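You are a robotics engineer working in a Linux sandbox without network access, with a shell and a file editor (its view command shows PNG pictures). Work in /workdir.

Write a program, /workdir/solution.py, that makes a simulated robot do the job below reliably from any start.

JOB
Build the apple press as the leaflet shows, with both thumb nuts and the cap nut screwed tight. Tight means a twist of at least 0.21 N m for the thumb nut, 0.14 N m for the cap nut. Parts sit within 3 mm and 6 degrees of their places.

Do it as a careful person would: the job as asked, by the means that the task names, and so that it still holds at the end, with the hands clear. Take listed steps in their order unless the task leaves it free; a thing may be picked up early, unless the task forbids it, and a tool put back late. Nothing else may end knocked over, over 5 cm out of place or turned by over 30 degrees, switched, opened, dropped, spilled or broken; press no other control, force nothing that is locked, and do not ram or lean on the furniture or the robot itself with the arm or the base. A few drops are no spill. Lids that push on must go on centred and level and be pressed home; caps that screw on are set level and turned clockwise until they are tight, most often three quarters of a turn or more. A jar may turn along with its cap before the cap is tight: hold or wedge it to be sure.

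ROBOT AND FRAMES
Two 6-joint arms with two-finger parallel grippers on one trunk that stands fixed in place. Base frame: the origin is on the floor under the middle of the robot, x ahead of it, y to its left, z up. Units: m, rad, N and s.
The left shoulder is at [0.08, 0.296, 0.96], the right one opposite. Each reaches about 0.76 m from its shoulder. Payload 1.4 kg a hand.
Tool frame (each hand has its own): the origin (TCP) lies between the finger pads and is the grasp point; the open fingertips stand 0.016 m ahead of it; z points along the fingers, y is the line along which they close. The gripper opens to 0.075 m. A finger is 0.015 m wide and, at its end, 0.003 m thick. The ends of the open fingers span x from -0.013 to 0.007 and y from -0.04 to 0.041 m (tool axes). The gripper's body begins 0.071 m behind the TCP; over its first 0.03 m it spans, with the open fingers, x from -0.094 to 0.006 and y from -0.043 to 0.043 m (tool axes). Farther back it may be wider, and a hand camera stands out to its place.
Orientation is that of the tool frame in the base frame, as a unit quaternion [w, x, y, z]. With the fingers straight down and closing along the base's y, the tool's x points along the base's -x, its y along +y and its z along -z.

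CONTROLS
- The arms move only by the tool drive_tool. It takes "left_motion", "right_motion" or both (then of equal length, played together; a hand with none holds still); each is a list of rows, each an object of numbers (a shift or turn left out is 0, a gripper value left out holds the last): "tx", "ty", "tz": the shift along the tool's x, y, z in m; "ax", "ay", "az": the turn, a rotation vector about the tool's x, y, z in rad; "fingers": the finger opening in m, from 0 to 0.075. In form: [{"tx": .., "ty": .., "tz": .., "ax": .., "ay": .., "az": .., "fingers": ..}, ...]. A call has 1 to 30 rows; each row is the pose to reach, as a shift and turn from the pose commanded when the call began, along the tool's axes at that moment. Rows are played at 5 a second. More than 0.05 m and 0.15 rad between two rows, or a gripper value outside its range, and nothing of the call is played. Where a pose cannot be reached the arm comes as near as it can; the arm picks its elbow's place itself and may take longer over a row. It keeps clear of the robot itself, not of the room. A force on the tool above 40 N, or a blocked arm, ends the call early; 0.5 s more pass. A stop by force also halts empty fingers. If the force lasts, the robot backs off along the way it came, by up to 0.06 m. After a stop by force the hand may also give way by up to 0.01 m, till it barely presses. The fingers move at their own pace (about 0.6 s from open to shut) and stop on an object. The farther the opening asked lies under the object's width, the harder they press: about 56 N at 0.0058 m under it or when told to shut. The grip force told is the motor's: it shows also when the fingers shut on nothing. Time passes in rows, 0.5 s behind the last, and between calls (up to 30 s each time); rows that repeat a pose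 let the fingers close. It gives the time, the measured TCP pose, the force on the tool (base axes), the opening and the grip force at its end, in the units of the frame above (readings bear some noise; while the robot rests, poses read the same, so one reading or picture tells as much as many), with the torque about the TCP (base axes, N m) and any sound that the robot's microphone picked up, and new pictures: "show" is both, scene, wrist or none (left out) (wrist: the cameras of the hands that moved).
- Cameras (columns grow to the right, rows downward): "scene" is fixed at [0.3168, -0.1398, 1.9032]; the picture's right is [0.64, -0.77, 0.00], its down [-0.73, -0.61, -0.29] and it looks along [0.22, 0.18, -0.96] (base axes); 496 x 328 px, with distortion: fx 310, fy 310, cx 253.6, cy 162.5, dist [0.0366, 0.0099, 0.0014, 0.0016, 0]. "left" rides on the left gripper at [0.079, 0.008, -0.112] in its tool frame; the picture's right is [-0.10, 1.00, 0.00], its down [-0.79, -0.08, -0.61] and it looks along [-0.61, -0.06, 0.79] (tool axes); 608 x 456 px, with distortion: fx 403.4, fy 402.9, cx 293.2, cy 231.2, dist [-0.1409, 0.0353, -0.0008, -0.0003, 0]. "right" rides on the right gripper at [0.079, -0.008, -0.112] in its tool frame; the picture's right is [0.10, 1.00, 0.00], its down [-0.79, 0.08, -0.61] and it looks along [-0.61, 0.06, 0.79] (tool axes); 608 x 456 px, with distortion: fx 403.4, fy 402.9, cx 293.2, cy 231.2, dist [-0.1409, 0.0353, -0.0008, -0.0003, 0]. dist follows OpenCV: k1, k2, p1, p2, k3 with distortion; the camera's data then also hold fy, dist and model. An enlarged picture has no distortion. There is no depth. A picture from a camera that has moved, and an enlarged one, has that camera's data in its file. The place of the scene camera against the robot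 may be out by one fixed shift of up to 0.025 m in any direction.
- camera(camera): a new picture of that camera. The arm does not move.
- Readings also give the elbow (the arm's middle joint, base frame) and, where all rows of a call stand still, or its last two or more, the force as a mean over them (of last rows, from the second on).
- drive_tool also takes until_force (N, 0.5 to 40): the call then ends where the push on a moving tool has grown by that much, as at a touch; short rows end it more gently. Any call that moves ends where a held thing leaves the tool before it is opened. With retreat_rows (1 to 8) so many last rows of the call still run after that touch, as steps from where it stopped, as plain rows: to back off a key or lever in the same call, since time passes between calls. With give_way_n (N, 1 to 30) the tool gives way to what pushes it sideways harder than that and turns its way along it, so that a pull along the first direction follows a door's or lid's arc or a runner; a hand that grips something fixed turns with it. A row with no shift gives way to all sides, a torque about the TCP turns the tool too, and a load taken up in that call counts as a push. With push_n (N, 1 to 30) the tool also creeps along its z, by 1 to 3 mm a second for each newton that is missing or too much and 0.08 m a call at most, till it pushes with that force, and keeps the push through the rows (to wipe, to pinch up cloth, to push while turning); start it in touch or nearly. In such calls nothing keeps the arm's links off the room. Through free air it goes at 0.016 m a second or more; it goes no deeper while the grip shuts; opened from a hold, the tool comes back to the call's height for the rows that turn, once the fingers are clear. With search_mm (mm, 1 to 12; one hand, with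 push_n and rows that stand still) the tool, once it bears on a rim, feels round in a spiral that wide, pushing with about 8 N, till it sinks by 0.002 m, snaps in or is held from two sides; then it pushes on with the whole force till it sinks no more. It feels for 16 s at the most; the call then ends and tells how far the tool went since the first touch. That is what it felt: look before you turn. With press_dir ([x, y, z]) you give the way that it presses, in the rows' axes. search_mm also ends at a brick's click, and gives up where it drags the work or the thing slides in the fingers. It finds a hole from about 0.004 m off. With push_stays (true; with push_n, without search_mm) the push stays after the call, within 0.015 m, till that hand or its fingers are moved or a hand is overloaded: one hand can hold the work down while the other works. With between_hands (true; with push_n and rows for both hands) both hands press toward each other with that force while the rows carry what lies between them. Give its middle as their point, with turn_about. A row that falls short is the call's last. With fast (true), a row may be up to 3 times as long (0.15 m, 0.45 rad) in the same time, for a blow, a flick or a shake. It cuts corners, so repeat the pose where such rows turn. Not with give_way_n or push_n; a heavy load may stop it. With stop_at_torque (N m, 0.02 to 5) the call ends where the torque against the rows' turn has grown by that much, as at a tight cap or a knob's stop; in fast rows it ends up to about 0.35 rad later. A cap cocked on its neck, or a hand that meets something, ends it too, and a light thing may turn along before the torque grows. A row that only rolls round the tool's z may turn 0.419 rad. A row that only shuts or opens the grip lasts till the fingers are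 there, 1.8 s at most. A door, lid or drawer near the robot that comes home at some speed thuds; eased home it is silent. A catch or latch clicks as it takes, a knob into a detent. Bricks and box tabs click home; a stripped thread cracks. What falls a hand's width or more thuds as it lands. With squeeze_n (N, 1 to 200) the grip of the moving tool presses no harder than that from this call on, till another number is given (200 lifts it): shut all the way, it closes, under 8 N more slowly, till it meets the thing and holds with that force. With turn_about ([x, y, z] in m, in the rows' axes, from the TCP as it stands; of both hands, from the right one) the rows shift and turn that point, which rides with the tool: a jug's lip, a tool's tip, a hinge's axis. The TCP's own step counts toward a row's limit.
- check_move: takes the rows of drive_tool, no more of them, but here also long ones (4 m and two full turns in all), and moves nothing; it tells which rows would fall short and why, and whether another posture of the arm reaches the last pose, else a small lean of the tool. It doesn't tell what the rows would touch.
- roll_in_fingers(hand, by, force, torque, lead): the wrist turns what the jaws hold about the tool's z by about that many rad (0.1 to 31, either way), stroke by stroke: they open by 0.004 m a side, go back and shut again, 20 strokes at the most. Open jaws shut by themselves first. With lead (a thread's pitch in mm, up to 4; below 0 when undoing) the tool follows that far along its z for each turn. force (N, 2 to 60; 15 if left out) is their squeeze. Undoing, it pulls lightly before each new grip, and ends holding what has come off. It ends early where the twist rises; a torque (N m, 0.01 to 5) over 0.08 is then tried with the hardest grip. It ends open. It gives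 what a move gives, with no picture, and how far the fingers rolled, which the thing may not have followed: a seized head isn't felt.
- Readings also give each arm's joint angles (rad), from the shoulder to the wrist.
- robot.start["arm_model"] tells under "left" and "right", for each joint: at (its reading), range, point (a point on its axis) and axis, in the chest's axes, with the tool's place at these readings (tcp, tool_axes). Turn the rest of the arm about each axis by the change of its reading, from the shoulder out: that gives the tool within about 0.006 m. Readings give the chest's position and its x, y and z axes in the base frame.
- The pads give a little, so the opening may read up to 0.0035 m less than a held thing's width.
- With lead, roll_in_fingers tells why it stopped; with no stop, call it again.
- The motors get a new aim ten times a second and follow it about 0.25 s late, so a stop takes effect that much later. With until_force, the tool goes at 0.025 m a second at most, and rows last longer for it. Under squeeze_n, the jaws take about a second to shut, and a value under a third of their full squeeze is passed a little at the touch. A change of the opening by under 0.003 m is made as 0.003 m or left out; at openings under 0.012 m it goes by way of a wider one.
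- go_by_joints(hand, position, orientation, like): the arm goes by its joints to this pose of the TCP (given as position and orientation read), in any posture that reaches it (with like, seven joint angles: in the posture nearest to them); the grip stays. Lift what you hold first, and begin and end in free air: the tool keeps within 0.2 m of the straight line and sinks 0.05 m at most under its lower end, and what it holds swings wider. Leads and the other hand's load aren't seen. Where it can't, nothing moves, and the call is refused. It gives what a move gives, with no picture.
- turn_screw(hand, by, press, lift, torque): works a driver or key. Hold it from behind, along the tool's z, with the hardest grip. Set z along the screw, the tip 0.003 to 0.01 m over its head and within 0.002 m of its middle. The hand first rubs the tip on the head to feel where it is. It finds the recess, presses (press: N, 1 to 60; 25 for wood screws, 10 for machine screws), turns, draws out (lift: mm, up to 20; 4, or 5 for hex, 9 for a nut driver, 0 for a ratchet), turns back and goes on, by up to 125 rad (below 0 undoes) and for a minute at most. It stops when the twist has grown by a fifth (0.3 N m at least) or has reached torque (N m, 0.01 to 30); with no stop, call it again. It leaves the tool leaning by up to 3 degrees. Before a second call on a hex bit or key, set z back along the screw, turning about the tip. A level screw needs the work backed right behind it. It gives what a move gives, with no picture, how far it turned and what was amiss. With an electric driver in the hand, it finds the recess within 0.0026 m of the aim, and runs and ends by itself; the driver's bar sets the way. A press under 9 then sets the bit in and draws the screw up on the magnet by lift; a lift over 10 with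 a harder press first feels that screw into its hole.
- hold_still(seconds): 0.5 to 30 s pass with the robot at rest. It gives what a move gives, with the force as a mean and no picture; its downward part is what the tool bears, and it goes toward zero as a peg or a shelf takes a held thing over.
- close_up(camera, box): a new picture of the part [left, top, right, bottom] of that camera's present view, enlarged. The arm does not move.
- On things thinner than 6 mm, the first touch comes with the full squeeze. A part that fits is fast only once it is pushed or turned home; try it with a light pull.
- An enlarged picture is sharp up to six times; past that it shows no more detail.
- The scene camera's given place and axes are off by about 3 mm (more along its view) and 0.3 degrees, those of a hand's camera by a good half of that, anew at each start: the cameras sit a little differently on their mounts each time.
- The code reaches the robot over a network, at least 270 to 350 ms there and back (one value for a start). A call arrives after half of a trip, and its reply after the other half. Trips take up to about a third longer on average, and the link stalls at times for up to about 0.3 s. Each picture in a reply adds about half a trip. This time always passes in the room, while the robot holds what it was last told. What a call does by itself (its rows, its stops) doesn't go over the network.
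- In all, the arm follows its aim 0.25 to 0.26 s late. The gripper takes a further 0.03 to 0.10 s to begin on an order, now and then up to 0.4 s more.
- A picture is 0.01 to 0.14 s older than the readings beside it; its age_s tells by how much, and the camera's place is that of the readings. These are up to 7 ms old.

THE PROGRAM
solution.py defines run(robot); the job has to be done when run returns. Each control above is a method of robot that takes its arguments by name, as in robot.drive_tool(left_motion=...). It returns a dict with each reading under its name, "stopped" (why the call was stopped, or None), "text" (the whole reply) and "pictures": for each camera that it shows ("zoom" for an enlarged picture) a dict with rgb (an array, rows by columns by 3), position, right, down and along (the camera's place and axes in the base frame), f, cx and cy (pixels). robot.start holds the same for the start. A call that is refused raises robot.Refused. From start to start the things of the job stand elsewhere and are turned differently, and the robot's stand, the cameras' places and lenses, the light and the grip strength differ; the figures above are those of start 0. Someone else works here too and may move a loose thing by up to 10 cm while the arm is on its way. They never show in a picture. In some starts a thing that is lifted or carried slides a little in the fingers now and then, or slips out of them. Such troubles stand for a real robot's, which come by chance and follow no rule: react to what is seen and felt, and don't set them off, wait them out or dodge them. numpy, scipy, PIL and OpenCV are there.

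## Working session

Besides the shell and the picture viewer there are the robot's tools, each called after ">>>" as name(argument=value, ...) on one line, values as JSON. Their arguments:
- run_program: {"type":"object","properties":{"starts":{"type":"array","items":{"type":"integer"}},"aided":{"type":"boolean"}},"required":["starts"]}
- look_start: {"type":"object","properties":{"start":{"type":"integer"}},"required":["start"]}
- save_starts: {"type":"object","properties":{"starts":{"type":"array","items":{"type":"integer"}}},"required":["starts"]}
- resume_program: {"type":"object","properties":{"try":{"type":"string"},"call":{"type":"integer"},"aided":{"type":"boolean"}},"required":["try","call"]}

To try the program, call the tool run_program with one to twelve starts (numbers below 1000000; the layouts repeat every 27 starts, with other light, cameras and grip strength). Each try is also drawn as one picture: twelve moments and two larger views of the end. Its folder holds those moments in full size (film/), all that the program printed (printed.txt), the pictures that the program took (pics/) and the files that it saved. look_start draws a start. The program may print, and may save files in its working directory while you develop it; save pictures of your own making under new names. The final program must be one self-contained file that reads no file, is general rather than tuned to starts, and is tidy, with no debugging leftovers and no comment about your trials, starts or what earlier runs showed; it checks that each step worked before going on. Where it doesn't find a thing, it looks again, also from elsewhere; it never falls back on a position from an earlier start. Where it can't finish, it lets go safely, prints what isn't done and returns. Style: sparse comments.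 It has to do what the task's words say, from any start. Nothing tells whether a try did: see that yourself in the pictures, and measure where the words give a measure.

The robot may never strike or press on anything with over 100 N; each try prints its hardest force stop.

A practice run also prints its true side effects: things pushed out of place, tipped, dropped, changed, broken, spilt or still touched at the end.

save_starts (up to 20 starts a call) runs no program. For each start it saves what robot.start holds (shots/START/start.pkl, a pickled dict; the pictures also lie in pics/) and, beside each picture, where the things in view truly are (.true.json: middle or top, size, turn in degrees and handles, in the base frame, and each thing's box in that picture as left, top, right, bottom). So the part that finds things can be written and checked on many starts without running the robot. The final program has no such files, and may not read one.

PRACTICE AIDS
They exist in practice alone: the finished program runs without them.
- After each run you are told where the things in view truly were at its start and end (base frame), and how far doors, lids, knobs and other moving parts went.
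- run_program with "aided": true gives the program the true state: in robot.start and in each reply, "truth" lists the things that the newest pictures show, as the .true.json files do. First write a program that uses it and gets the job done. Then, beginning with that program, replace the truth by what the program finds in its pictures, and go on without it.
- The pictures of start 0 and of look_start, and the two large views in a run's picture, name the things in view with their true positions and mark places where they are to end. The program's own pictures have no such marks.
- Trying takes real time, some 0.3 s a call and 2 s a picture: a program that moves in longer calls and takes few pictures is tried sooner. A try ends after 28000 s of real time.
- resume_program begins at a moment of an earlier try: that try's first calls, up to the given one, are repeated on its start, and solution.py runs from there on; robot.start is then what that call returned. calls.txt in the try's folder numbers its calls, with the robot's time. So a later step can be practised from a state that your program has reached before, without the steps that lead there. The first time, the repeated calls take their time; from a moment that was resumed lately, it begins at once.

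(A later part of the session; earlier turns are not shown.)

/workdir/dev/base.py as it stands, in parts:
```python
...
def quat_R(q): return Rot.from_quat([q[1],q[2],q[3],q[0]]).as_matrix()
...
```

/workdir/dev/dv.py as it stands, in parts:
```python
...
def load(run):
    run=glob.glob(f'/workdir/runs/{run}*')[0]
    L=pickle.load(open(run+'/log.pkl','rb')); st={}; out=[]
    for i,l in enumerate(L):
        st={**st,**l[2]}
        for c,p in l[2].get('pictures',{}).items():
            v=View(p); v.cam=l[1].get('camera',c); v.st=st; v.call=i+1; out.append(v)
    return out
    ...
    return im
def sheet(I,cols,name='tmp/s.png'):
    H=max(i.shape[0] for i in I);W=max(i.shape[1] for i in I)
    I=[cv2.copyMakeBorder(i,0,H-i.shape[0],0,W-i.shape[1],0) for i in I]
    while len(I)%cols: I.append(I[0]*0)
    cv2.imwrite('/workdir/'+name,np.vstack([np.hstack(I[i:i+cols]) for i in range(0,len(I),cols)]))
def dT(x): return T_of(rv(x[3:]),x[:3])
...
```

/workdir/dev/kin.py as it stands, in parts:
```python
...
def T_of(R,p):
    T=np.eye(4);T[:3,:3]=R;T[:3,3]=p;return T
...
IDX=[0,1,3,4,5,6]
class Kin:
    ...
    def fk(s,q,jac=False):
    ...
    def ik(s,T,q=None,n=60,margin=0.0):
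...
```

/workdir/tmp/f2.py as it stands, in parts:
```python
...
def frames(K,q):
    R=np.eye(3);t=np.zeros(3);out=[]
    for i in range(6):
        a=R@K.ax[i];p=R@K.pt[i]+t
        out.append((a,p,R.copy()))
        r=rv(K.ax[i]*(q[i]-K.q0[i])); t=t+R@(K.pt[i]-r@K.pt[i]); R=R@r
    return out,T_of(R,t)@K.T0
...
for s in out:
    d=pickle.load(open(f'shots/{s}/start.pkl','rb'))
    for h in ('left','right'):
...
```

>>> run_program(starts=[0], aided=true)

```text
start 0: the program ran to its end; ended at 108 s after 56 calls; force stops 0; side effects: none; picture: runs/013_start0/film.png
truly, at the start (base frame, m): press stand middle [0.566, 0.017, 0.846], turned -90.0 degrees; socket ring middle [0.656, -0.206, 0.75], turned -86.0 degrees; oak stave middle [0.45, 0.342, 0.805], turned -102.0 degrees; oak stave middle [0.518, 0.328, 0.805], turned -102.0 degrees; oak stave middle [0.44, 0.293, 0.805], turned -102.0 degrees; oak stave middle [0.508, 0.279, 0.805], turned -102.0 degrees; oak stave middle [0.498, 0.23, 0.805], turned -102.0 degrees; oak stave middle [0.43, 0.244, 0.805], turned -102.0 degrees; oak stave middle [0.42, 0.195, 0.805], turned -102.0 degrees; oak stave middle [0.488, 0.181, 0.805], turned -102.0 degrees; basket hoop middle [0.729, -0.4, 0.753], turned -85.0 degrees; pressing plate middle [0.449, -0.183, 0.774], turned -94.0 degrees; press beam middle [0.665, 0.283, 0.808], turned -116.0 degrees; hand wheel middle [0.438, -0.387, 0.747], turned -75.0 degrees; thumb nut middle [0.431, -0.091, 0.748], turned -86.0 degrees; thumb nut middle [0.533, -0.271, 0.748], turned -58.0 degrees
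truly, at the end (base frame, m): press stand middle [0.566, 0.017, 0.846], turned -90.0 degrees; socket ring middle [0.656, -0.206, 0.75], turned -86.0 degrees; oak stave middle [0.45, 0.342, 0.805], turned -102.0 degrees; oak stave middle [0.518, 0.328, 0.805], turned -102.0 degrees; oak stave middle [0.44, 0.293, 0.805], turned -102.0 degrees; oak stave middle [0.508, 0.279, 0.805], turned -102.0 degrees; oak stave middle [0.498, 0.23, 0.805], turned -102.0 degrees; oak stave middle [0.43, 0.244, 0.805], turned -102.0 degrees; oak stave middle [0.42, 0.195, 0.805], turned -102.0 degrees; oak stave middle [0.488, 0.181, 0.805], turned -102.0 degrees; basket hoop middle [0.729, -0.4, 0.753], turned -85.0 degrees; pressing plate middle [0.449, -0.183, 0.774], turned -94.0 degrees; press beam middle [0.665, 0.283, 0.808], turned -116.0 degrees; hand wheel middle [0.438, -0.387, 0.747], turned -75.0 degrees; thumb nut middle [0.431, -0.091, 0.748], turned -86.0 degrees; thumb nut middle [0.533, -0.271, 0.748], turned -58.0 degrees
15, -15, -10] [-3, -21, -10, -11, -9, -12] [6.2, 0.6, 15.4] [7.5, -0.4, 12.1]
n14 [-8, -17, -10, -15, -8, -10] [-3, -19, -10, -15, -11, -14] [5.1, 1.3, 12.6] [8.3, -0.9, 12.2]
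n14 [-10, -25, -7, -21, -13, -12] [-3, -21, -12, -15, -11, -7] [5.5, 0.8, 15.9] [8.9, -0.1, 13.1]
s1 [-11, -16, -8, -8, -12, -7] [-3, -22, -11, -16, -8, -6] [3.2, 2.0, 10.1] [8.4, -0.2, 12.5]
s2 [-10, -17, -9, -9, -12, -8] [-4, -21, -9, -17, -9, -7] [3.4, 1.7, 10.9] [8.5, -0.2, 12.8]
s3 [-10, -18, -10, -10, -13, -8] [-5, -21, -10, -16, -8, -8] [3.9, 1.5, 11.9] [8.4, -0.9, 12.2]
s4 [-7, -19, -7, -11, -7, -7] [-2, -22, -11, -17, -8, -7] [3.6, 1.4, 11.3] [8.7, 0.0, 12.5]
s5 [-8, -20, -8, -10, -6, -6] [-3, -19, -10, -16, -7, -8] [4.0, 1.7, 12.0] [8.5, -0.5, 11.6]
s6 [-9, -21, -8, -13, -7, -7] [-3, -20, -6, -17, -8, -8] [4.2, 1.6, 12.4] [7.2, -0.2, 10.4]
s7 [-8, -20, -9, -14, -8, -8] [-4, -21, -1, -18, -9, -7] [4.4, 1.2, 13.1] [6.4, -0.2, 9.7]
s8 [-9, -21, -3, -15, -9, -7] [-1, -22, -2, -19, -6, -6] [3.5, 1.7, 11.4] [6.9, -0.0, 10.3]
s9 [-9, -22, -4, -14, -8, -5] [-2, -23, -3, -17, -7, -7] [3.9, 1.6, 12.0] [6.7, -0.2, 10.6]
s10 [-10, -23, -5, -15, -9, -6] [-3, -22, -3, -18, -8, -8] [4.6, 1.4, 12.6] [7.1, -0.4, 11.1]
s11 [-11, -22, -6, -16, -12, -7] [-4, -23, -4, -19, -9, -8] [4.8, 1.4, 13.2] [7.6, -0.5, 11.6]
s12 [-10, -20, -5, -12, -11, -8] [-3, -17, -5, -13, -9, -7] [3.4, 1.1, 11.4] [5.9, -0.2, 9.3]
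s13 [-9, -21, -6, -13, -12, -9] [-3, -18, -6, -14, -10, -6] [3.8, 0.8, 12.2] [6.4, -0.1, 9.9]
s14 [-8, -22, -7, -14, -13, -10] [-4, -19, -3, -15, -11, -7] [4.2, 0.7, 12.7] [6.3, -0.0, 9.7]
s15 [-9, -16, -6, -8, -11, -7] [-5, -20, -4, -16, -8, -6] [3.1, 1.3, 9.4] [6.8, -0.4, 10.2]
s16 [-10, -17, -7, -7, -12, -7] [-4, -21, 2, -17, -9, -6] [3.5, 1.4, 10.0] [5.2, -0.3, 8.9]
s17 [-10, -18, -10, -8, -13, -8] [-5, -22, 1, -16, -7, -7] [3.8, 1.0, 11.2] [5.5, -0.9, 9.3]
s18 [-9, -17, -9, -9, -12, -7] [-4, -23, 0, -17, -8, -6] [3.9, 0.7, 11.5] [6.1, -0.5, 9.8]
s19 [-10, -18, -8, -10, -8, -6] [-3, -24, 1, -18, -9, -5] [4.7, 1.4, 12.0] [6.7, -0.4, 10.5]
s20 [-9, -19, -6, -11, -9, -6] [-3, -24, 3, -19, -8, -6] [4.2, 1.2, 11.4] [5.4, -0.2, 9.4]
s21 [-8, -20, -7, -12, -10, -7] [-4, -25, 4, -20, -7, -5] [4.5, 1.1, 11.9] [5.9, -0.3, 9.6]
s22 [-8, -21, -8, -13, -9, -8] [-5, -19, 3, -17, -10, -6] [4.4, 0.5, 12.6] [5.2, -0.5, 7.6]
s23 [-9, -20, -7, -14, -10, -5] [-4, -18, 2, -13, -7, -6] [4.7, 0.4, 12.7] [4.2, -0.7, 7.1]
s24 [-10, -14, -8, -4, -11, -6] [-5, -19, 1, -14, -8, -7] [3.3, 1.1, 8.8] [4.8, -0.7, 7.6]
```

```bash
cd /workdir && head -15 runs/013_start0/printed.txt
```

```text
n2 [-3, -20, -14, -12, -8, -8] [-2, -21, -12, -15, -9, -9] [4.0, -1.1, 14.5] [8.6, 0.3, 12.5]
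n2 [-5, -20, -14, -15, -10, -12] [-5, -14, -21, -8, -12, -14] [4.9, -0.9, 15.1] [9.1, -0.7, 12.1]
n2 [-5, -18, -10, -15, -10, -6] [0, -19, -10, -16, -7, -9] [4.5, -1.3, 13.4] [8.5, 0.4, 11.9]
n2 [-7, -17, -10, -14, -10, -8] [-2, -18, -14, -11, -11, -9] [4.7, -0.0, 12.8] [8.3, 0.3, 12.0]
n2 [-5, -20, -9, -15, -8, -6] [-2, -18, -7, -18, -7, -10] [4.4, -0.9, 13.5] [7.9, -0.5, 10.7]
n5 [-7, -22, -10, -22, -8, -10] [-5, -16, -19, -9, -12, -12] [6.2, -0.1, 14.8] [9.0, -0.6, 12.6]
n5 [-8, -17, -16, -15, -10, -8] [-5, -21, -10, -11, -9, -10] [6.0, -0.0, 14.5] [7.1, -1.0, 12.0]
n5 [-8, -22, -10, -17, -11, -8] [-3, -23, -7, -18, -12, -12] [5.2, 0.2, 15.0] [8.5, -0.3, 12.5]
n5 [-8, -18, -12, -17, -10, -10] [-5, -18, -17, -13, -12, -12] [6.1, 0.6, 13.7] [9.6, -1.0, 12.7]
n5 [-7, -22, -9, -17, -8, -10] [-5, -19, -15, -13, -14, -12] [5.0, 0.7, 14.8] [8.9, -0.7, 13.0]
n14 [-8, -23, -5, -21, -8, -8] [-5, -21, -10, -15, -12, -12] [5.4, 1.1, 14.7] [8.4, -1.1, 12.6]
n14 [-8, -20, -14, -19, -8, -12] [-3, -23, -10, -13, -9, -12] [6.4, 0.2, 15.5] [8.0, -0.7, 13.1]
n14 [-10, -18, -16, -15, -15, -10] [-3, -21, -10, -11, -9, -12] [6.2, 0.6, 15.4] [7.5, -0.4, 12.1]
n14 [-8, -17, -10, -15, -8, -10] [-3, -19, -10, -15, -11, -14] [5.1, 1.3, 12.6] [8.3, -0.9, 12.2]
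n14 [-10, -25, -7, -21, -13, -12] [-3, -21, -12, -15, -11, -7] [5.5, 0.8, 15.9] [8.9, -0.1, 13.1]
```

```bash
cd /workdir && cat > tmp/a2.py <<'EOF'
exec(open('/workdir/dev/dv.py').read())
d=pickle.load(open('shots/0/start.pkl','rb'))
for runs in (['010'],['011','013']):
 for h in ('left','right'):
  K=Kin(d['arm_model'][h],np.array(d['chest position'])); X=[];Y=[]
  for run in runs:
    L=pickle.load(open(glob.glob(f'runs/{run}*')[0]+'/log.pkl','rb'))
    cmd=T_of(quat_R(d[h+'_orientation']),d[h+'_position'])
    for n,kw,r,_ in L:
        if h+'_motion' not in kw: continue
        w=kw[h+'_motion'][-1]; cmd=cmd@dT(np.array([w[k] for k in ('tx','ty','tz','ax','ay','az')]))
        q=np.array(r[h+'_joint angles'])[IDX]; qc=K.ik(cmd,q)[0]; J=K.fk(q,True)[1]
        X.append(qc-q); Y.append(-J.T@np.r_[r[h+'_contact_force'],r[h+'_wrist_torque']])
  if not X: continue
  X=np.array(X);Y=np.array(Y)
  print(runs,h)
  for j in range(6):
    p=np.polyfit(X[:,j],Y[:,j],1); print('  j',j+1,np.round(p,2),'res',round(np.std(Y[:,j]-np.polyval(p,X[:,j])),3),'range',X[:,j].min().round(3),X[:,j].max().round(3))
EOF
python tmp/a2.py
```

```text
['010'] right
  j 1 [66.41  0.06] res 0.321 range -0.005 0.064
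  j 2 [-1.79  0.97] res 1.116 range -0.046 0.024
  j 3 [119.13   0.33] res 0.607 range -0.024 0.046
  j 4 [16.58  0.19] res 0.818 range -0.039 0.204
  j 5 [10.05 -0.07] res 0.157 range -0.094 0.027
  j 6 [6.8  0.09] res 0.089 range -0.014 0.116
['011', '013'] left
  j 1 [59.64 -0.02] res 0.231 range -0.009 0.012
  j 2 [54.75 -0.27] res 0.546 range -0.029 0.025
  j 3 [63.03 -0.04] res 0.673 range -0.029 0.019
  j 4 [22.38 -0.21] res 0.434 range -0.034 0.022
  j 5 [-8.6  -0.04] res 0.091 range -0.018 0.015
  j 6 [9.8  0.01] res 0.044 range -0.02 0.012
['011', '013'] right
  j 1 [44.38  0.04] res 0.251 range -0.01 0.009
  j 2 [51.73 -0.23] res 0.472 range -0.034 0.025
  j 3 [65.2   0.02] res 0.635 range -0.029 0.021
  j 4 [18.09 -0.16] res 0.446 range -0.034 0.027
  j 5 [-4.63 -0.02] res 0.09 range -0.019 0.016
  j 6 [8.87 0.02] res 0.039 range -0.018 0.017
```

```bash
cd /workdir && python - <<'EOF'
import pickle,cv2,numpy as np
I=[]
for s in range(0,27):
    d=pickle.load(open(f'shots/{s}/start.pkl','rb')); p=d['pictures']['scene']
    im=cv2.resize(p['rgb'][:,:,::-1],(330,218),interpolation=cv2.INTER_AREA); cv2.putText(im,str(s),(3,14),0,.5,(0,255,255),1); I.append(im)
    if s<3: print(p['rgb'].shape,d['pictures']['left']['rgb'].shape,d['chest position'],d['left_position'],d['right_position'])
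I+=[I[0]*0]*3
cv2.imwrite('tmp/s.png',np.vstack([np.hstack(I[i:i+5]) for i in range(0,30,5)]))
EOF
```

```text
(328, 496, 3) (456, 608, 3) [0.0, 0.0, 0.9602] [0.3104, 0.2475, 0.9971] [0.2894, -0.4167, 0.9955]
(328, 496, 3) (456, 608, 3) [0.0, 0.0001, 0.9602] [0.2355, 0.4913, 0.994] [0.2853, -0.429, 0.9944]
(328, 496, 3) (456, 608, 3) [-0.0001, 0.0002, 0.9599] [0.2385, 0.49, 0.9937] [0.2802, -0.4296, 0.9935]
```

View /workdir/tmp/s.png

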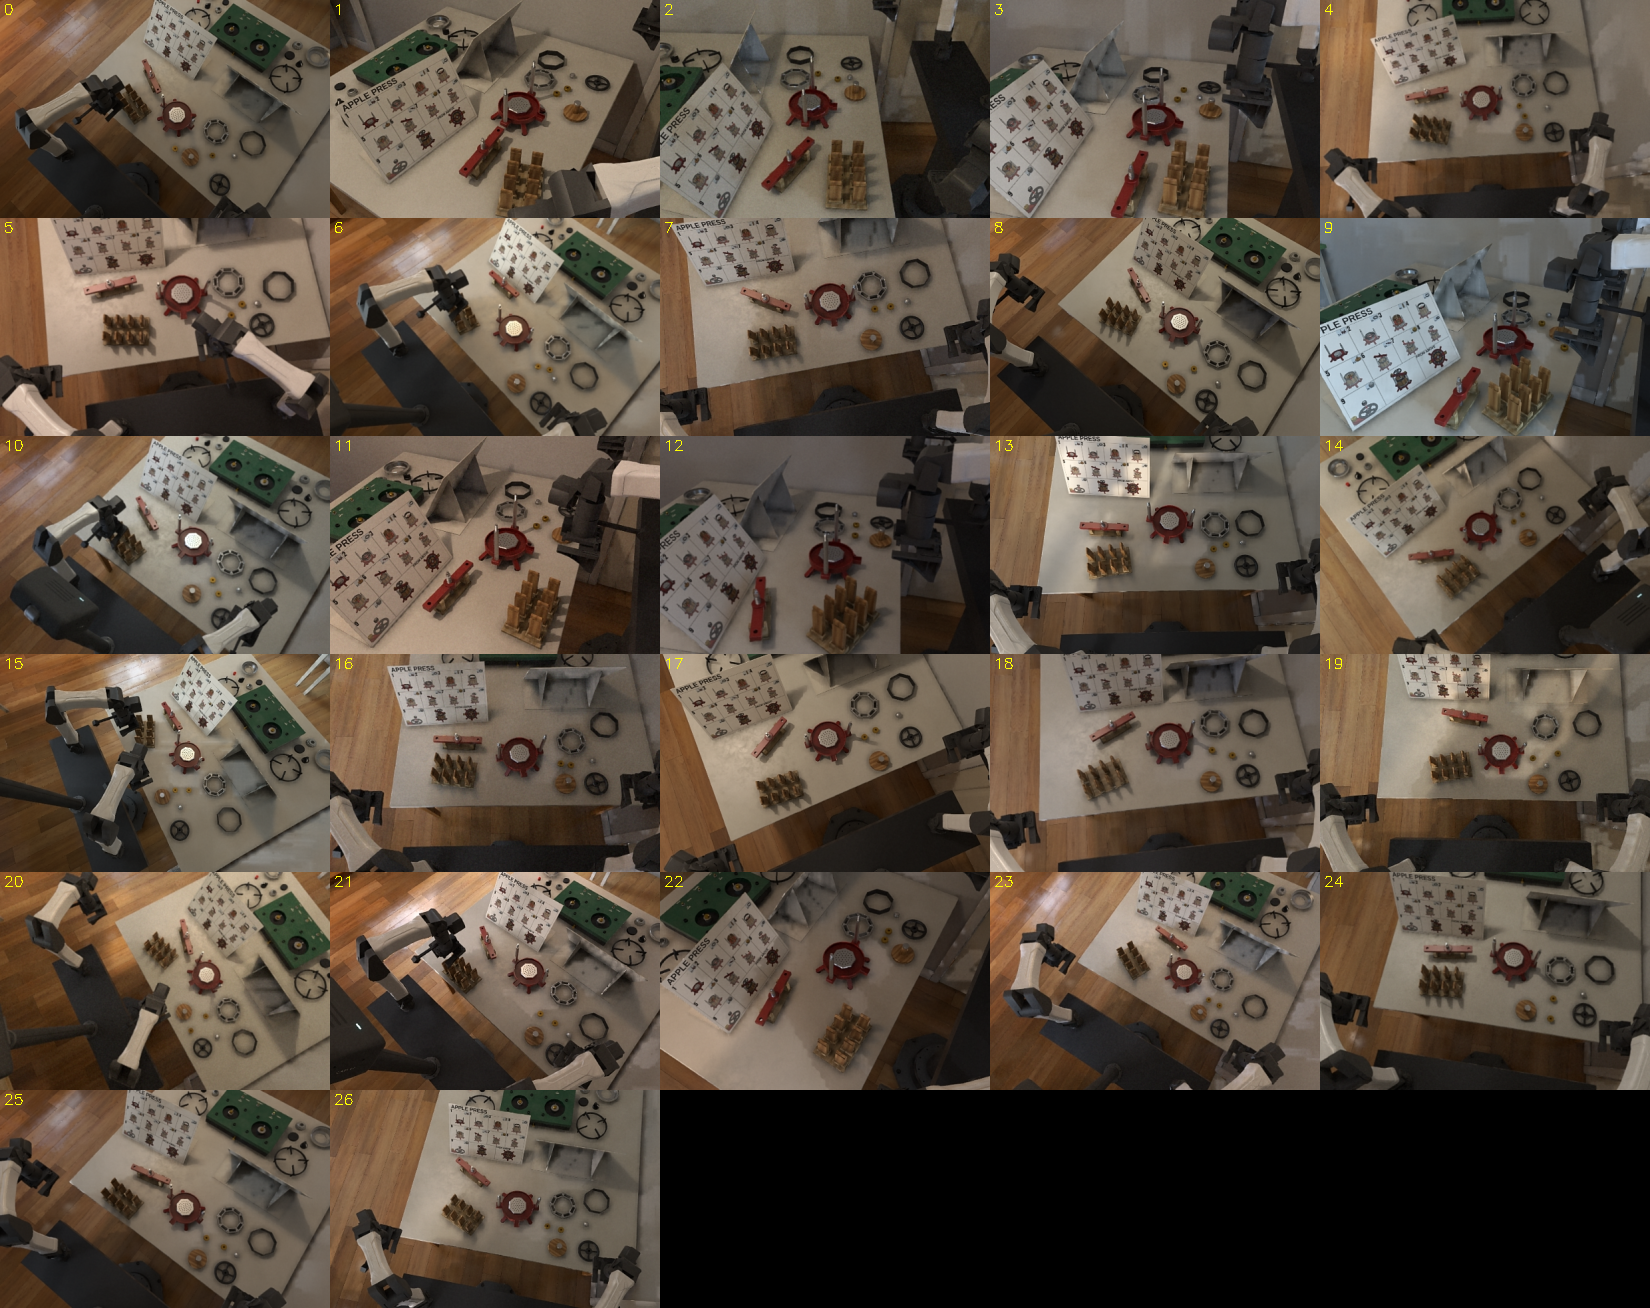

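```bash
mkdir -p /workdir/src && cd /workdir && cat > src/a_math.py <<'EOF'
"""Builds the apple press.

Every part is measured by fitting an edge model to the pictures. One Kalman filter
holds the poses of the parts together with the calibration of the arms and cameras.
"""
import cv2
import numpy as np
from scipy.spatial import ConvexHull

MM = 0.001
DEG = np.pi / 180
TABLE = 0.74
UP = np.array([0.0, 0.0, 1.0])
DOWN = np.diag([-1.0, 1.0, -1.0])


class Setback(Exception):
    """A step did not work out and may be tried again."""


# ---------------------------------------------------------------- geometry

def turn(v):
    return cv2.Rodrigues(np.array(v, float))[0]


def unturn(R):
    return cv2.Rodrigues(np.ascontiguousarray(R))[0].ravel()


def pose(R=np.eye(3), p=(0, 0, 0)):
    T = np.eye(4)
    T[:3, :3], T[:3, 3] = R, p
    return T


def flat(x=0.0, y=0.0, z=0.0, yaw=0.0):
    return pose(turn([0, 0, yaw]), (x, y, z))


def leaning(p, heading, pitch):
    """A tool pose whose fingers lean from straight down toward the heading."""
    return pose(turn([0, 0, heading]) @ turn([0, -pitch, 0]) @ DOWN, p)


def moved(T, by):
    return pose(T[:3, :3], T[:3, 3] + by)


def inv(T):
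    return pose(T[:3, :3].T, -T[:3, :3].T @ T[:3, 3])


def exp(x):
    return pose(turn(x[3:]), x[:3])


def log(T):
    return np.r_[T[:3, 3], unturn(T[:3, :3])]


def between(A, B, t):
    R = turn(t * unturn(B[:3, :3] @ A[:3, :3].T)) @ A[:3, :3]
    return pose(R, A[:3, 3] + t * (B[:3, 3] - A[:3, 3]))


def adjoint(T):
    R, A = T[:3, :3], np.zeros((6, 6))
    A[:3, :3] = A[3:, 3:] = R
    A[:3, 3:] = np.cross(T[:3, 3], R.T).T
    return A


def apply(T, P):
    return P @ T[:3, :3].T + T[:3, 3]


def norm(v):
    return np.linalg.norm(v, axis=-1)


def yaw_of(T):
    return np.arctan2(T[1, 0], T[0, 0])


def tilt_of(T):
    return np.arccos(np.clip(T[2, 2], -1, 1))


def wrap(a, period=2 * np.pi):
    return (a + period / 2) % period - period / 2


def from_quaternion(q):
    w, v = q[0], np.array(q[1:], float)
    return turn(2 * np.arctan2(norm(v), w) * v / max(norm(v), 1e-12))


def to_quaternion(R):
    v = unturn(R)
    return [float(c) for c in np.r_[np.cos(norm(v) / 2), v * np.sinc(norm(v) / (2 * np.pi)) / 2]]


def spread(xy, z, tilt, yaw):
    """Covariance of a pose from its deviations in mm and degrees."""
    return np.diag(np.r_[np.broadcast_to(xy, 2) * MM, z * MM, np.broadcast_to(tilt, 2) * DEG, yaw * DEG] ** 2)


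EOF
cat > src/b_shapes.py <<'EOF'
# ---------------------------------------------------------------- shapes

def ngon(r, n=12, x=0.0, y=0.0, phase=0.0):
    a = phase + np.arange(n) * 2 * np.pi / n
    return np.c_[x + r * np.cos(a), y + r * np.sin(a)]


def octagon(half):
    return ngon(half / np.cos(np.pi / 8), 8, phase=np.pi / 8)


def rect(hx, hy, x=0.0, y=0.0):
    return np.array([[x + hx, y + hy], [x - hx, y + hy], [x - hx, y - hy], [x + hx, y - hy]], float)


def level(outline, z):
    return np.c_[outline, np.full(len(outline), z)]


def turned(outline, a):
    return outline @ turn([0, 0, a])[:2, :2].T


class Shape:
    """The edges and convex solids of a thing, given in mm and kept in m."""

    def __init__(self):
        self.lines, self.circles, self.cones, self.tori, self.hulls = [], [], [], [], []

    def edge(self, a, b):
        self.lines.append(np.array([a, b], float) * MM)

    def loop(self, outline, z):
        P = level(outline, z)
        for a, b in zip(P, np.roll(P, -1, 0)):
            self.edge(a, b)

    def circle(self, r, z, x=0.0, y=0.0):
        self.circles.append(np.array([x, y, z, r]) * MM)

    def solid(self, *corners):
        self.hulls.append(np.vstack(corners) * MM)

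    def prism(self, outline, z0, z1, top=None, ends=(0, 1), ribs=True):
        top = outline if top is None else top
        self.solid(level(outline, z0), level(top, z1))
        for end in ends:
            self.loop((outline, top)[end], (z0, z1)[end])
        if ribs:
            for a, b in zip(level(outline, z0), level(top, z1)):
                self.edge(a, b)

    def cylinder(self, r, z0, z1, x=0.0, y=0.0, ends=(0, 1), solid=True):
        self.cones.append(np.array([x, y, z0, z1, r]) * MM)
        if solid:
            self.solid(level(ngon(r, 16, x, y), z0), level(ngon(r, 16, x, y), z1))
        for end in ends:
            self.circle(r, (z0, z1)[end], x, y)

    def tube(self, outer, inner, z0, z1, skip=()):
        for k in range(len(outer)):
            if k not in skip:
                piece = np.array([outer[k - 1], outer[k], inner[k], inner[k - 1]])
                self.solid(level(piece, z0), level(piece, z1))

    def done(self):
        self.lines = np.array(self.lines).reshape(-1, 2, 3)
        self.circles = np.array(self.circles).reshape(-1, 4)
        hulls = [ConvexHull(H) for H in self.hulls]
        faces = [np.unique(np.round(H.equations, 7), axis=0) for H in hulls]
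        self.faces = np.array([np.resize(F, (max(map(len, faces)), 4)) for F in faces])
        self.low = np.array([H.min(0) for H in self.hulls])
        self.high = np.array([H.max(0) for H in self.hulls])
        self.corners = np.vstack(self.hulls)
        self.centre = (self.low.min(0) + self.high.max(0)) / 2
        self.radius = norm(self.corners - self.centre).max()
        self._triangles = np.vstack([H.points[H.simplices] for H in hulls])
        self._skins = {}
        return self

    def skin(self, step):
        """Points spread over the surface."""
        if step not in self._skins:
            points = []
            for a, b, c in self._triangles:
                n = int(max(norm(b - a), norm(c - a), norm(c - b)) / (0.7 * step)) + 1
                i, j = np.triu_indices(n + 1)
                points.append(a + np.outer(i, b - a) / n + np.outer(j - i, c - a) / n)
            P = np.vstack([self.corners] + points)
            keep = np.unique(np.round(P / step).astype(int) @ [1, 1 << 10, 1 << 20], return_index=True)[1]
            self._skins[step] = np.vstack([np.unique(self.corners, axis=0), P[keep[keep >= len(self.corners)]]])
        return self._skins[step]

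    def outline(self, eye, step):
        """Points and directions along every edge and silhouette."""
        lines = [self.lines]
        for x, y, z0, z1, r in self.cones:
            d = np.hypot(eye[0] - x, eye[1] - y)
            if d > r:
                for side in (-1, 1):
                    a = np.arctan2(eye[1] - y, eye[0] - x) + side * np.arccos(r / d)
                    lines.append([[[x + r * np.cos(a), y + r * np.sin(a), z] for z in (z0, z1)]])
        lines = np.vstack(lines)
        along = lines[:, 1] - lines[:, 0]
        i, t = self._divide(norm(along), step)
        P, D = [lines[i, 0] + t[:, None] * along[i]], [along[i] / norm(along[i])[:, None]]
        i, t = self._divide(2 * np.pi * self.circles[:, 3], step)
        out = np.c_[np.cos(2 * np.pi * t), np.sin(2 * np.pi * t), 0 * t]
        P.append(self.circles[i, :3] + self.circles[i, 3:] * out)
        D.append(np.cross(UP, out))
        for R, r, z in self.tori:
            out = level(ngon(1, int(2 * np.pi * R / step) + 1), 0)
            core = R * out + z * UP
            across, height = ((eye - core) * out).sum(1), eye[2] - z
            for side in (-1, 1):
                b = np.arctan2(height, across) + side * np.arccos(np.minimum(r / np.hypot(height, across), 1))
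                P.append(core + r * (np.cos(b)[:, None] * out + np.sin(b)[:, None] * UP))
                D.append(np.cross(UP, out))
        return np.vstack(P), np.vstack(D)

    @staticmethod
    def _divide(lengths, step):
        n = (lengths / step + 0.7).astype(int)
        i = np.repeat(np.arange(len(n)), n)
        return i, (np.arange(len(i)) - (np.cumsum(n) - n)[i] + 0.5) / n[i]

    def hides(self, P, eye, grow=-0.3 * MM):
        """Which of the points lie behind this shape, seen from the eye."""
        V = eye - P
        C = (self.low + self.high) / 2 - eye
        nearest = np.clip(-(V @ C.T) / (V * V).sum(1)[:, None], 0, 1)
        gap = (C * C).sum(1) + 2 * nearest * (V @ C.T) + nearest ** 2 * (V * V).sum(1)[:, None]
        i, k = np.nonzero(gap < (norm(self.high - self.low) / 2 + abs(grow)) ** 2)
        F = self.faces[k]
        a = np.einsum('nfc,nc->nf', F[..., :3], P[i]) + F[..., 3] - grow
        b = np.einsum('nfc,nc->nf', F[..., :3], V[i])
        b[np.abs(b) < 1e-9] = 1e-9
        enter = np.where(b < 0, -a / b, 0).max(1, initial=0)
        leave = np.where(b > 0, -a / b, 1).min(1, initial=1)
        hidden = np.zeros(len(P), bool)
        hidden[i[enter < leave]] = True
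        return hidden

    def distance(self, P, radii, cap):
        """The least distance of the spheres from this shape, up to the cap."""
        near = norm(np.maximum(np.maximum(self.low.min(0) - P, P - self.high.max(0)), 0)) < cap + radii
        P, radii = P[near], radii[near]
        box = norm(np.maximum(np.maximum(self.low - P[:, None], P[:, None] - self.high), 0))
        i, k = np.nonzero(box < cap + radii[:, None])
        F = self.faces[k]
        d = (np.einsum('nfc,nc->nf', F[..., :3], P[i]) + F[..., 3]).max(1, initial=-1)
        return (np.where(d > 0, np.maximum(d, box[i, k]), d) - radii[i]).min(initial=cap)


EOF
cat > src/c_parts.py <<'EOF'
def stand_shape(floor=39.7, rim=53.3, under=33, R=84.2, boss=45.7, boss_z=57.2, top=43.1, top_z=61, post=99.1,
                post_r=8, shoulder=185, stud=4.85, tip=212, spout=112.2, ear_x=113.9, ear_z=47.4):
    s = Shape()
    s.cylinder(R, under, rim, solid=False)
    s.solid(level(ngon(R, 16), under), level(ngon(R, 16), floor))
    s.tube(ngon(R, 24), ngon(R - 2.7, 24), floor, rim, skip=(18, 19))
    s.prism(octagon(boss), floor, boss_z)
    s.prism(octagon(boss), boss_z, top_z, octagon(top), ends=(1,), ribs=False)
    for r, n in ((0, 1), (10.5, 6), (21, 12), (31.5, 18)):
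        for x, y in ngon(r, n):
            s.circle(1.85, top_z, x, y)
    for side in (-1, 1):
        s.cylinder(post_r, ear_z, shoulder, side * post, ends=(1,))
        s.cylinder(stud, shoulder, tip - 1.5, side * post, ends=())
        s.circle(stud - 1.2, tip, side * post)
        s.prism(rect((ear_x - R) / 2, 15.5, side * (ear_x + R) / 2), 33.6, ear_z)
    s.prism(rect(13, (spout - R) / 2, 0, -(spout + R) / 2), under, 47, ends=(0,))
    for k in range(4):
        leg = np.array([[80, -8.4, 31], [116, -8.4, 4], [116, 8.4, 4], [80, 8.4, 31]])
        leg = apply(flat(yaw=(k + 0.5) * np.pi / 2), leg)
        for i in range(3):
            s.edge(leg[i], leg[i + 1])
        s.solid(leg, leg - [0, 0, 4])
    return s.done()


def ring_shape(out=67.5, inn=46.9, h=20, wall=2.5, pw=18.3):
    s = Shape()
    s.tube(octagon(out), octagon(inn), 0, h)
    for half in (out, inn):
        s.loop(octagon(half), 0)
        s.loop(octagon(half), h)
    for k in range(8):
        s.loop(turned(rect((out - inn) / 2 - wall, pw, (out + inn) / 2), k * np.pi / 4), h)
    return s.done()


def stave_shape(t=7, w=17.5, sh=96, tt=3.5, ch=107, ct=1.8, cw=15.5, h=110):
    s = Shape()
    s.prism(rect(t, w), 0, sh)
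    s.prism(rect(tt, w), sh, ch, ends=(1,))
    s.prism(rect(tt, w), ch, h, rect(ct, cw), ends=(1,), ribs=False)
    return s.done()


def hoop_shape(out=64, inn=61.2, h=25.6):
    s = Shape()
    s.tube(octagon(out), octagon(inn), 0, h)
    for half in (out, inn):
        s.loop(octagon(half), 0)
        s.loop(octagon(half), h)
    return s.done()


def plate_shape(R=47, h=13, stem=12.5, cr=11.5, top=69):
    s = Shape()
    s.cylinder(R, 0, h)
    s.cylinder(stem, h, top - 1, ends=())
    s.circle(cr, top)
    return s.done()


def beam_shape(L=115, w=14.6, h=17.5, hole=99.1, hr=6, hub=20, hub0=-0.5, hub1=19.5, sr=8, s0=-35, s1=48, sq=5,
               sq1=61, st=4, top=72):
    s = Shape()
    s.prism(rect(L, w), 0, h)
    for side in (-1, 1):
        s.circle(hr, h, side * hole)
    s.cylinder(hub, hub0, hub1)
    s.cylinder(sr, s0, s1, ends=())
    s.prism(rect(sq, sq), s1, sq1, ends=(1,))
    s.cylinder(st, sq1, top - 1, ends=())
    s.circle(st - 1.2, top)
    return s.done()


def wheel_shape(R=47.8, r=5.6, z=7, hub=15.5, h=14, sq=5.4, sw=4.1):
    s = Shape()
    s.tori.append((R * MM, r * MM, z * MM))
    s.tube(ngon(R + 0.75 * r, 16), ngon(R - 0.65 * r, 16), z - 0.65 * r, z + 0.65 * r)
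    s.cylinder(hub, 0, h - 1)
    s.loop(rect(sq, sq), h)
    for k in range(4):
        spoke = turned(rect((R - r - hub) / 2 - 1, sw, (R - r + hub) / 2), k * np.pi / 2)
        s.edge(*level(spoke[:2], z))
        s.edge(*level(spoke[2:], z))
        s.solid(level(spoke, z - 1), level(spoke, z + 0.2))
    return s.done()


def nut_shape(R=14.3, z0=5, z1=16, top=13.4, h=17, hole=5.1):
    s = Shape()
    s.cylinder(R, z0, z1, ends=(0,))
    s.circle(top, h)
    s.circle(hole, h)
    return s.done()


def cap_shape(R=13.3, z0=4, z1=15, r2=11, z2=18):
    s = Shape()
    s.cylinder(R, z0, z1)
    s.cylinder(r2, z1, z2, ends=(1,))
    return s.done()


def rack_shape(L=100, w=62, h=10, ox=12, oy=23, top=26):
    s = Shape()
    s.prism(rect(L, w), 0, h)
    for x, y in SLOTS / MM:
        s.prism(rect(ox, oy, x, y), h, top, ends=(1,), ribs=False)
    return s.done()


def hand_shape(opening):
    s = Shape()
    for side in (-1, 1):
        def finger(*P):
            return (np.array(P, float) + [0, opening / 2, 0]) * [1, side, 1]
        tip, heel, tip_back = (7.4, -0.8, 11.4), (-4.4, -0.8, 11.4), (7.4, 2.1, 11.4)
        knee, root, root_back = (8.2, 6.3, -15.4), (8.6, 1.6, -48), (8.6, 19.6, -48)
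        for a, b in ((tip, root), (tip_back, knee), (knee, root_back), (heel, (-39.9, 1, -27)), (tip, heel)):
            s.edge(*finger(a, b))
        waist = (knee, (8.2, 1, -15.4), (-29, 0, -15.4), (-29, 4.3, -15.4))
        s.solid(finger(tip, heel, tip_back, (-4.4, 2.1, 11.4), *waist))
        s.solid(finger(root, root_back, (-60, 1, -48), (-60, 19.6, -48), *waist))
        s.solid(finger(*level(rect(51.5, 10.5, -42.5, 10.5), -48), *level(rect(51.5, 13, -42.5, 13), -66)))
    s.solid(level(rect(51, 45, -43), -58), level(rect(51, 45, -43), -85))
    return s.done()


SLOTS = np.array([[x, y] for y in (-35, 35) for x in (-75, -25, 25, 75)]) * MM


EOF
cat > src/d_vision.py <<'EOF'
# ---------------------------------------------------------------- pictures

def camera_pose(picture):
    u, _, v = np.linalg.svd(np.c_[picture['right'], picture['down'], picture['along']])
    return pose(u @ v, picture['position'])


def edge_maps(image):
    """Edge strength for each of eight directions, less the clutter around it."""
    gx, gy = cv2.Sobel(image, -1, 1, 0, scale=1 / 8), cv2.Sobel(image, -1, 0, 1, scale=1 / 8)
    add = np.ones((1, 3), np.float32)
    xx, xy, yy = (cv2.transform(g, add) for g in (gx * gx, gx * gy, gy * gy))
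    total = xx + yy + 1e-6
    strength, c2, s2 = total / (total + 25), (xx - yy) / total, 2 * xy / total
    maps = []
    for a in np.arange(8) * np.pi / 4:
        share = (1 + float(np.cos(a)) * c2 + float(np.sin(a)) * s2) / 2
        share *= share
        e = cv2.GaussianBlur(strength * share * share, (0, 0), 0.8)
        maps.append(e - 0.7 * cv2.blur(e, (11, 11)))
    return np.array(maps)


def direction_bins(normals):
    return np.round(np.arctan2(normals[:, 1], normals[:, 0]) / (np.pi / 8)).astype(int) % 8


class Lens:
    def __init__(self, picture):
        self.size = np.array(picture['rgb'].shape[1::-1])
        self.f = np.array([picture['f'], picture.get('fy', picture['f'])])
        self.c = np.array([picture['cx'], picture['cy']]) - 0.5
        self.dist = np.array(picture.get('dist', np.zeros(5)), float)

    def pixels(self, C):
        z = np.maximum(C[..., 2], 1e-3)
        x, y = C[..., 0] / z, C[..., 1] / z
        k1, k2, p1, p2, k3 = self.dist
        r2 = np.minimum(x * x + y * y, 1.5)
        g = 1 + r2 * (k1 + r2 * (k2 + r2 * k3))
        return np.stack([x * g + 2 * p1 * x * y + p2 * (r2 + 2 * x * x),
                         y * g + p1 * (r2 + 2 * y * y) + 2 * p2 * x * y], -1) * self.f + self.c

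    def inside(self, uv, border=3):
        return ((uv > border) & (uv < self.size - 1 - border)).all(-1)


class View(Lens):
    """A picture, and what stood between its camera and the work when it was taken."""

    def __init__(self, picture, camera):
        super().__init__(picture)
        self.camera, self.rgb = camera, picture['rgb']
        self.image = cv2.GaussianBlur(np.sqrt(self.rgb.astype(np.float32) + 4) * 16, (0, 0), 0.7)
        self._maps = {}

    def maps(self, shrink):
        if shrink not in self._maps:
            image = self.image
            if shrink > 1:
                image = cv2.resize(cv2.GaussianBlur(image, (0, 0), 0.4 * shrink), None, fx=1 / shrink, fy=1 / shrink)
            self._maps[shrink] = edge_maps(image)
        return self._maps[shrink]

    def peaks(self, uv, normals, reach):
        """Places and strengths of the edges that cross each normal."""
        steps = np.arange(-reach - 2, reach + 3)
        profile = 0
        for side in (-1.5, 0, 1.5):
            at = (uv + side * normals[:, ::-1] * [-1, 1])[:, None] + normals[:, None] * steps[:, None]
            at = at.astype(np.float32)
            profile += cv2.remap(self.image, at[..., 0], at[..., 1], cv2.INTER_LINEAR,
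                                 borderMode=cv2.BORDER_REPLICATE) / 3
        slope = norm(profile[:, 2:] - profile[:, :-2]) / 2
        a, b, c = slope[:, :-2], slope[:, 1:-1], slope[:, 2:]
        top = (b > a) & (b >= c) & (b > 1.2)
        place = steps[2:-2] + np.where(top, 0.5 * (a - c) / np.minimum(a - 2 * b + c, -1e-6), 0)
        return place, np.where(top, b * b / (b * b + 16), 0)


class Match:
    """Fits a shape to a view, from a pose T in the camera's frame with covariance S."""

    def __init__(self, view, shape, T, S, screens):
        self.view, self.shape, self.screens = view, shape, screens
        self.prior, self.T, self.S = T, T, S
        self.quality, self.count, self.surprise = 0.0, 0, 0.0
        self.information = None

    def sample(self, spacing):
        eye = inv(self.T)[:3, 3]
        self.scale = self.view.f[0] / norm(eye - self.shape.centre)
        P, D = self.shape.outline(eye, spacing / self.scale)
        C = apply(self.T, P)
        keep = np.flatnonzero(self.view.inside(self.view.pixels(C)) & (C[:, 2] > 0.02))
        keep = keep[::len(keep) // 900 + 1]
        keep = keep[~self.shape.hides(P[keep], eye)]
        keep = keep[~self.screens(C[keep])]
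        self.P, self.D, self.count = P[keep], D[keep], len(keep)
        return self.count >= 12

    def linearise(self):
        """Pixels, their normals, and how the pixels move with the pose."""
        C, R = apply(self.T, self.P), self.T[:3, :3]
        uv = self.view.pixels(C)
        G = np.stack([self.view.pixels(C + 1e-5 * axis) - uv for axis in R.T], -1) / 1e-5
        along = np.einsum('nuc,nc->nu', G, self.D)
        normals = along[:, ::-1] * [1, -1] / (norm(along)[:, None] + 1e-9)
        return uv, normals, np.concatenate([G, np.cross(self.P[:, None], G)], -1)

    def search(self):
        """Beam search through the likely poses, from coarse edge maps to fine ones."""
        rng = np.random.default_rng(0)
        root = np.linalg.cholesky(self.S + 1e-14 * np.eye(6))
        J = self.linearise()[2].reshape(-1, 6) @ root
        _, blur, axes = np.linalg.svd(J / np.sqrt(self.count), full_matrices=False)
        if blur[0] < 1.5:
            return True
        root = root @ axes.T
        shrink = int(2 ** np.clip(np.floor(np.log2(blur[0] / 3)), 0, 3))
        beam = best = np.zeros(6)
        width = np.full(6, 1.4)
        for shrink in [s for s in (8, 4, 2, 1) for _ in range(2) if s <= shrink]:
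            pick = slice(None, None, self.count // 200 + 1)
            uv, normals, J = (a[pick] for a in self.linearise())
            beam = np.atleast_2d(beam)
            trials = beam[np.arange(2500) % len(beam)] + width * (blur > 0.4) * rng.standard_normal((2500, 6))
            trials[:len(beam)] = beam
            maps = self.view.maps(shrink)
            shifts = ((trials - best) @ root.T).astype(np.float32)
            x, y = (np.clip((uv[:, k] + 0.5 + shifts @ J[:, k].T.astype(np.float32)) / shrink, 0,
                            maps.shape[2 - k] - 1).astype(int) for k in (0, 1))
            score = maps[direction_bins(normals), y, x].mean(1) - 0.002 * (trials ** 2).sum(1)
            beam = trials[np.argsort(-score)[:25]]
            best, width = beam[0], np.minimum(0.9 * shrink / np.maximum(blur, 1e-6), 0.7)
            self.T = self.prior @ exp(root @ best)
        return self.sample(5)

    def run(self):
        if not self.sample(5) or not self.search():
            return self
        stiffness = np.linalg.inv(self.S + 1e-14 * np.eye(6))
        for width in (2.0, 1.4, 1.0, 0.8):
            uv, normals, J = self.linearise()
            J = np.einsum('nu,nuc->nc', normals, J)
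            place, strength = self.view.peaks(uv, normals, int(3 * width + 1))
            strength *= self.view.inside(uv)[:, None]
            # Errors along one edge go together, so many points count as few.
            noise = (0.3 ** 2 + (0.12 * MM * self.scale) ** 2) * max(self.count / 25, 1)
            offset, step = log(inv(self.prior) @ self.T), np.zeros(6)
            for _ in range(6):
                w = strength * np.exp(-0.5 * ((place - (J @ step)[:, None]) / width) ** 2)
                total = w.sum(1)
                target, weight = (w * place).sum(1) / (total + 1e-9), total / (total + 0.15)
                self.information = (J.T * weight) @ J / noise
                step = np.linalg.solve(self.information + stiffness,
                                       J.T @ (weight * target) / noise - stiffness @ offset)
            self.T = self.T @ exp(step)
        offset = log(inv(self.prior) @ self.T)
        self.quality, self.surprise = weight.mean(), np.sqrt(offset @ stiffness @ offset)
        return self


EOF
cat > src/e_world.py <<'EOF'
# ---------------------------------------------------------------- the estimate

class Frame:
    """A pose on its parent (or in the room) whose error is part of the filter."""

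    def __init__(self, world, parent, T, S):
        self.world, self.parent, self.rel = world, parent, T
        self.states = world.add(self, S)

    @property
    def T(self):
        return self.parent.T @ self.rel if self.parent else self.rel

    def jacobian(self):
        J = np.zeros((6, len(self.world.P)))
        if self.parent:
            J = adjoint(inv(self.rel)) @ self.parent.jacobian()
        J[:, self.states] += np.eye(6)
        return J

    def correct(self, dx):
        self.rel = self.rel @ exp(dx)

    def loosen(self, S):
        self.world.P[self.states, self.states] += S

    def put(self, parent, T, S):
        """Forgets the pose and starts from a new one."""
        self.parent, self.rel = parent, T
        self.world.P[self.states] = self.world.P[:, self.states] = 0
        self.loosen(S)

    def attach(self, parent):
        """Keeps the pose, but from now on rides on another parent."""
        rel = inv(parent.T) @ self.T if parent else self.T
        J, P = self.jacobian(), self.world.P
        if parent:
            J -= adjoint(inv(rel)) @ parent.jacobian()
        P[self.states] = J @ P
        P[:, self.states] = P @ J.T
        self.parent, self.rel = parent, rel

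    def relative(self, base):
        """The pose in another frame, and its Jacobian."""
        T = inv(base.T) @ self.T
        return T, self.jacobian() - adjoint(inv(T)) @ base.jacobian()


class Body(Frame):
    def __init__(self, world, name, shape, parent, T, S):
        super().__init__(world, parent, T, S)
        self.name, self.shape = name, shape


class World:
    def __init__(self):
        self.P, self.frames = np.zeros((0, 0)), []
        self.bodies, self.arms = [], []

    def add(self, frame, S):
        n = len(self.P)
        self.P = np.pad(self.P, (0, len(S)))
        self.P[n:, n:] = S
        self.frames.append(frame)
        return slice(n, len(self.P))

    def correct(self, dx):
        for frame in self.frames:
            frame.correct(dx[frame.states])

    def screens(self, camera, body):
        """A test for points, in the camera's frame, that something other than the body hides."""
        eye = inv(camera.T)
        solids = [(b.shape, inv(eye @ b.T)) for b in self.bodies + [arm.hand for arm in self.arms] if b is not body]
        balls = [arm.balls() for arm in self.arms if arm.camera is not camera]
        centres, radii = apply(eye, np.vstack([b[0] for b in balls])), np.concatenate([b[1] for b in balls])

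        def blocked(C, centres, radii):
            t = np.clip(C @ centres.T / (C * C).sum(1)[:, None], 0, 1)
            return norm(t[..., None] * C[:, None] - centres) < radii

        def test(C):
            hidden = blocked(C, centres, radii).any(1)
            for shape, T in solids:
                near = blocked(C, apply(inv(T), shape.centre)[None], shape.radius)[:, 0]
                i = np.flatnonzero(near & ~hidden)
                if len(i):
                    hidden[i] = shape.hides(apply(T, C[i]), T[:3, 3], 0.2 * MM)
            return hidden
        return test

    def match(self, view, body):
        T, A = body.relative(view.camera)
        return Match(view, body.shape, T, A @ self.P @ A.T, self.screens(view.camera, body)).run()

    def accept(self, match, body):
        """Iterated Kalman update with the pose that the match has found."""
        camera, dx = match.view.camera, np.zeros(len(self.P))
        for _ in range(3 if norm(log(inv(match.prior) @ match.T)[3:]) > 0.5 * DEG else 1):
            T, A = body.relative(camera)
            PA = self.P @ A.T
            S = A @ PA + 1e-14 * np.eye(6)
            new = PA @ np.linalg.solve(S, log(inv(T) @ match.T) + A @ dx)
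            self.correct(new - dx)
            dx = new
        self.P -= PA @ np.linalg.solve(np.eye(6) + match.information @ S, match.information) @ PA.T
        self.P = (self.P + self.P.T) / 2

    def observe(self, view, body, least=0.5):
        match = self.match(view, body)
        match.good = match.quality > least and match.surprise < 6
        if match.good:
            self.accept(match, body)
        return match


EOF
```

```text
(no output)
```

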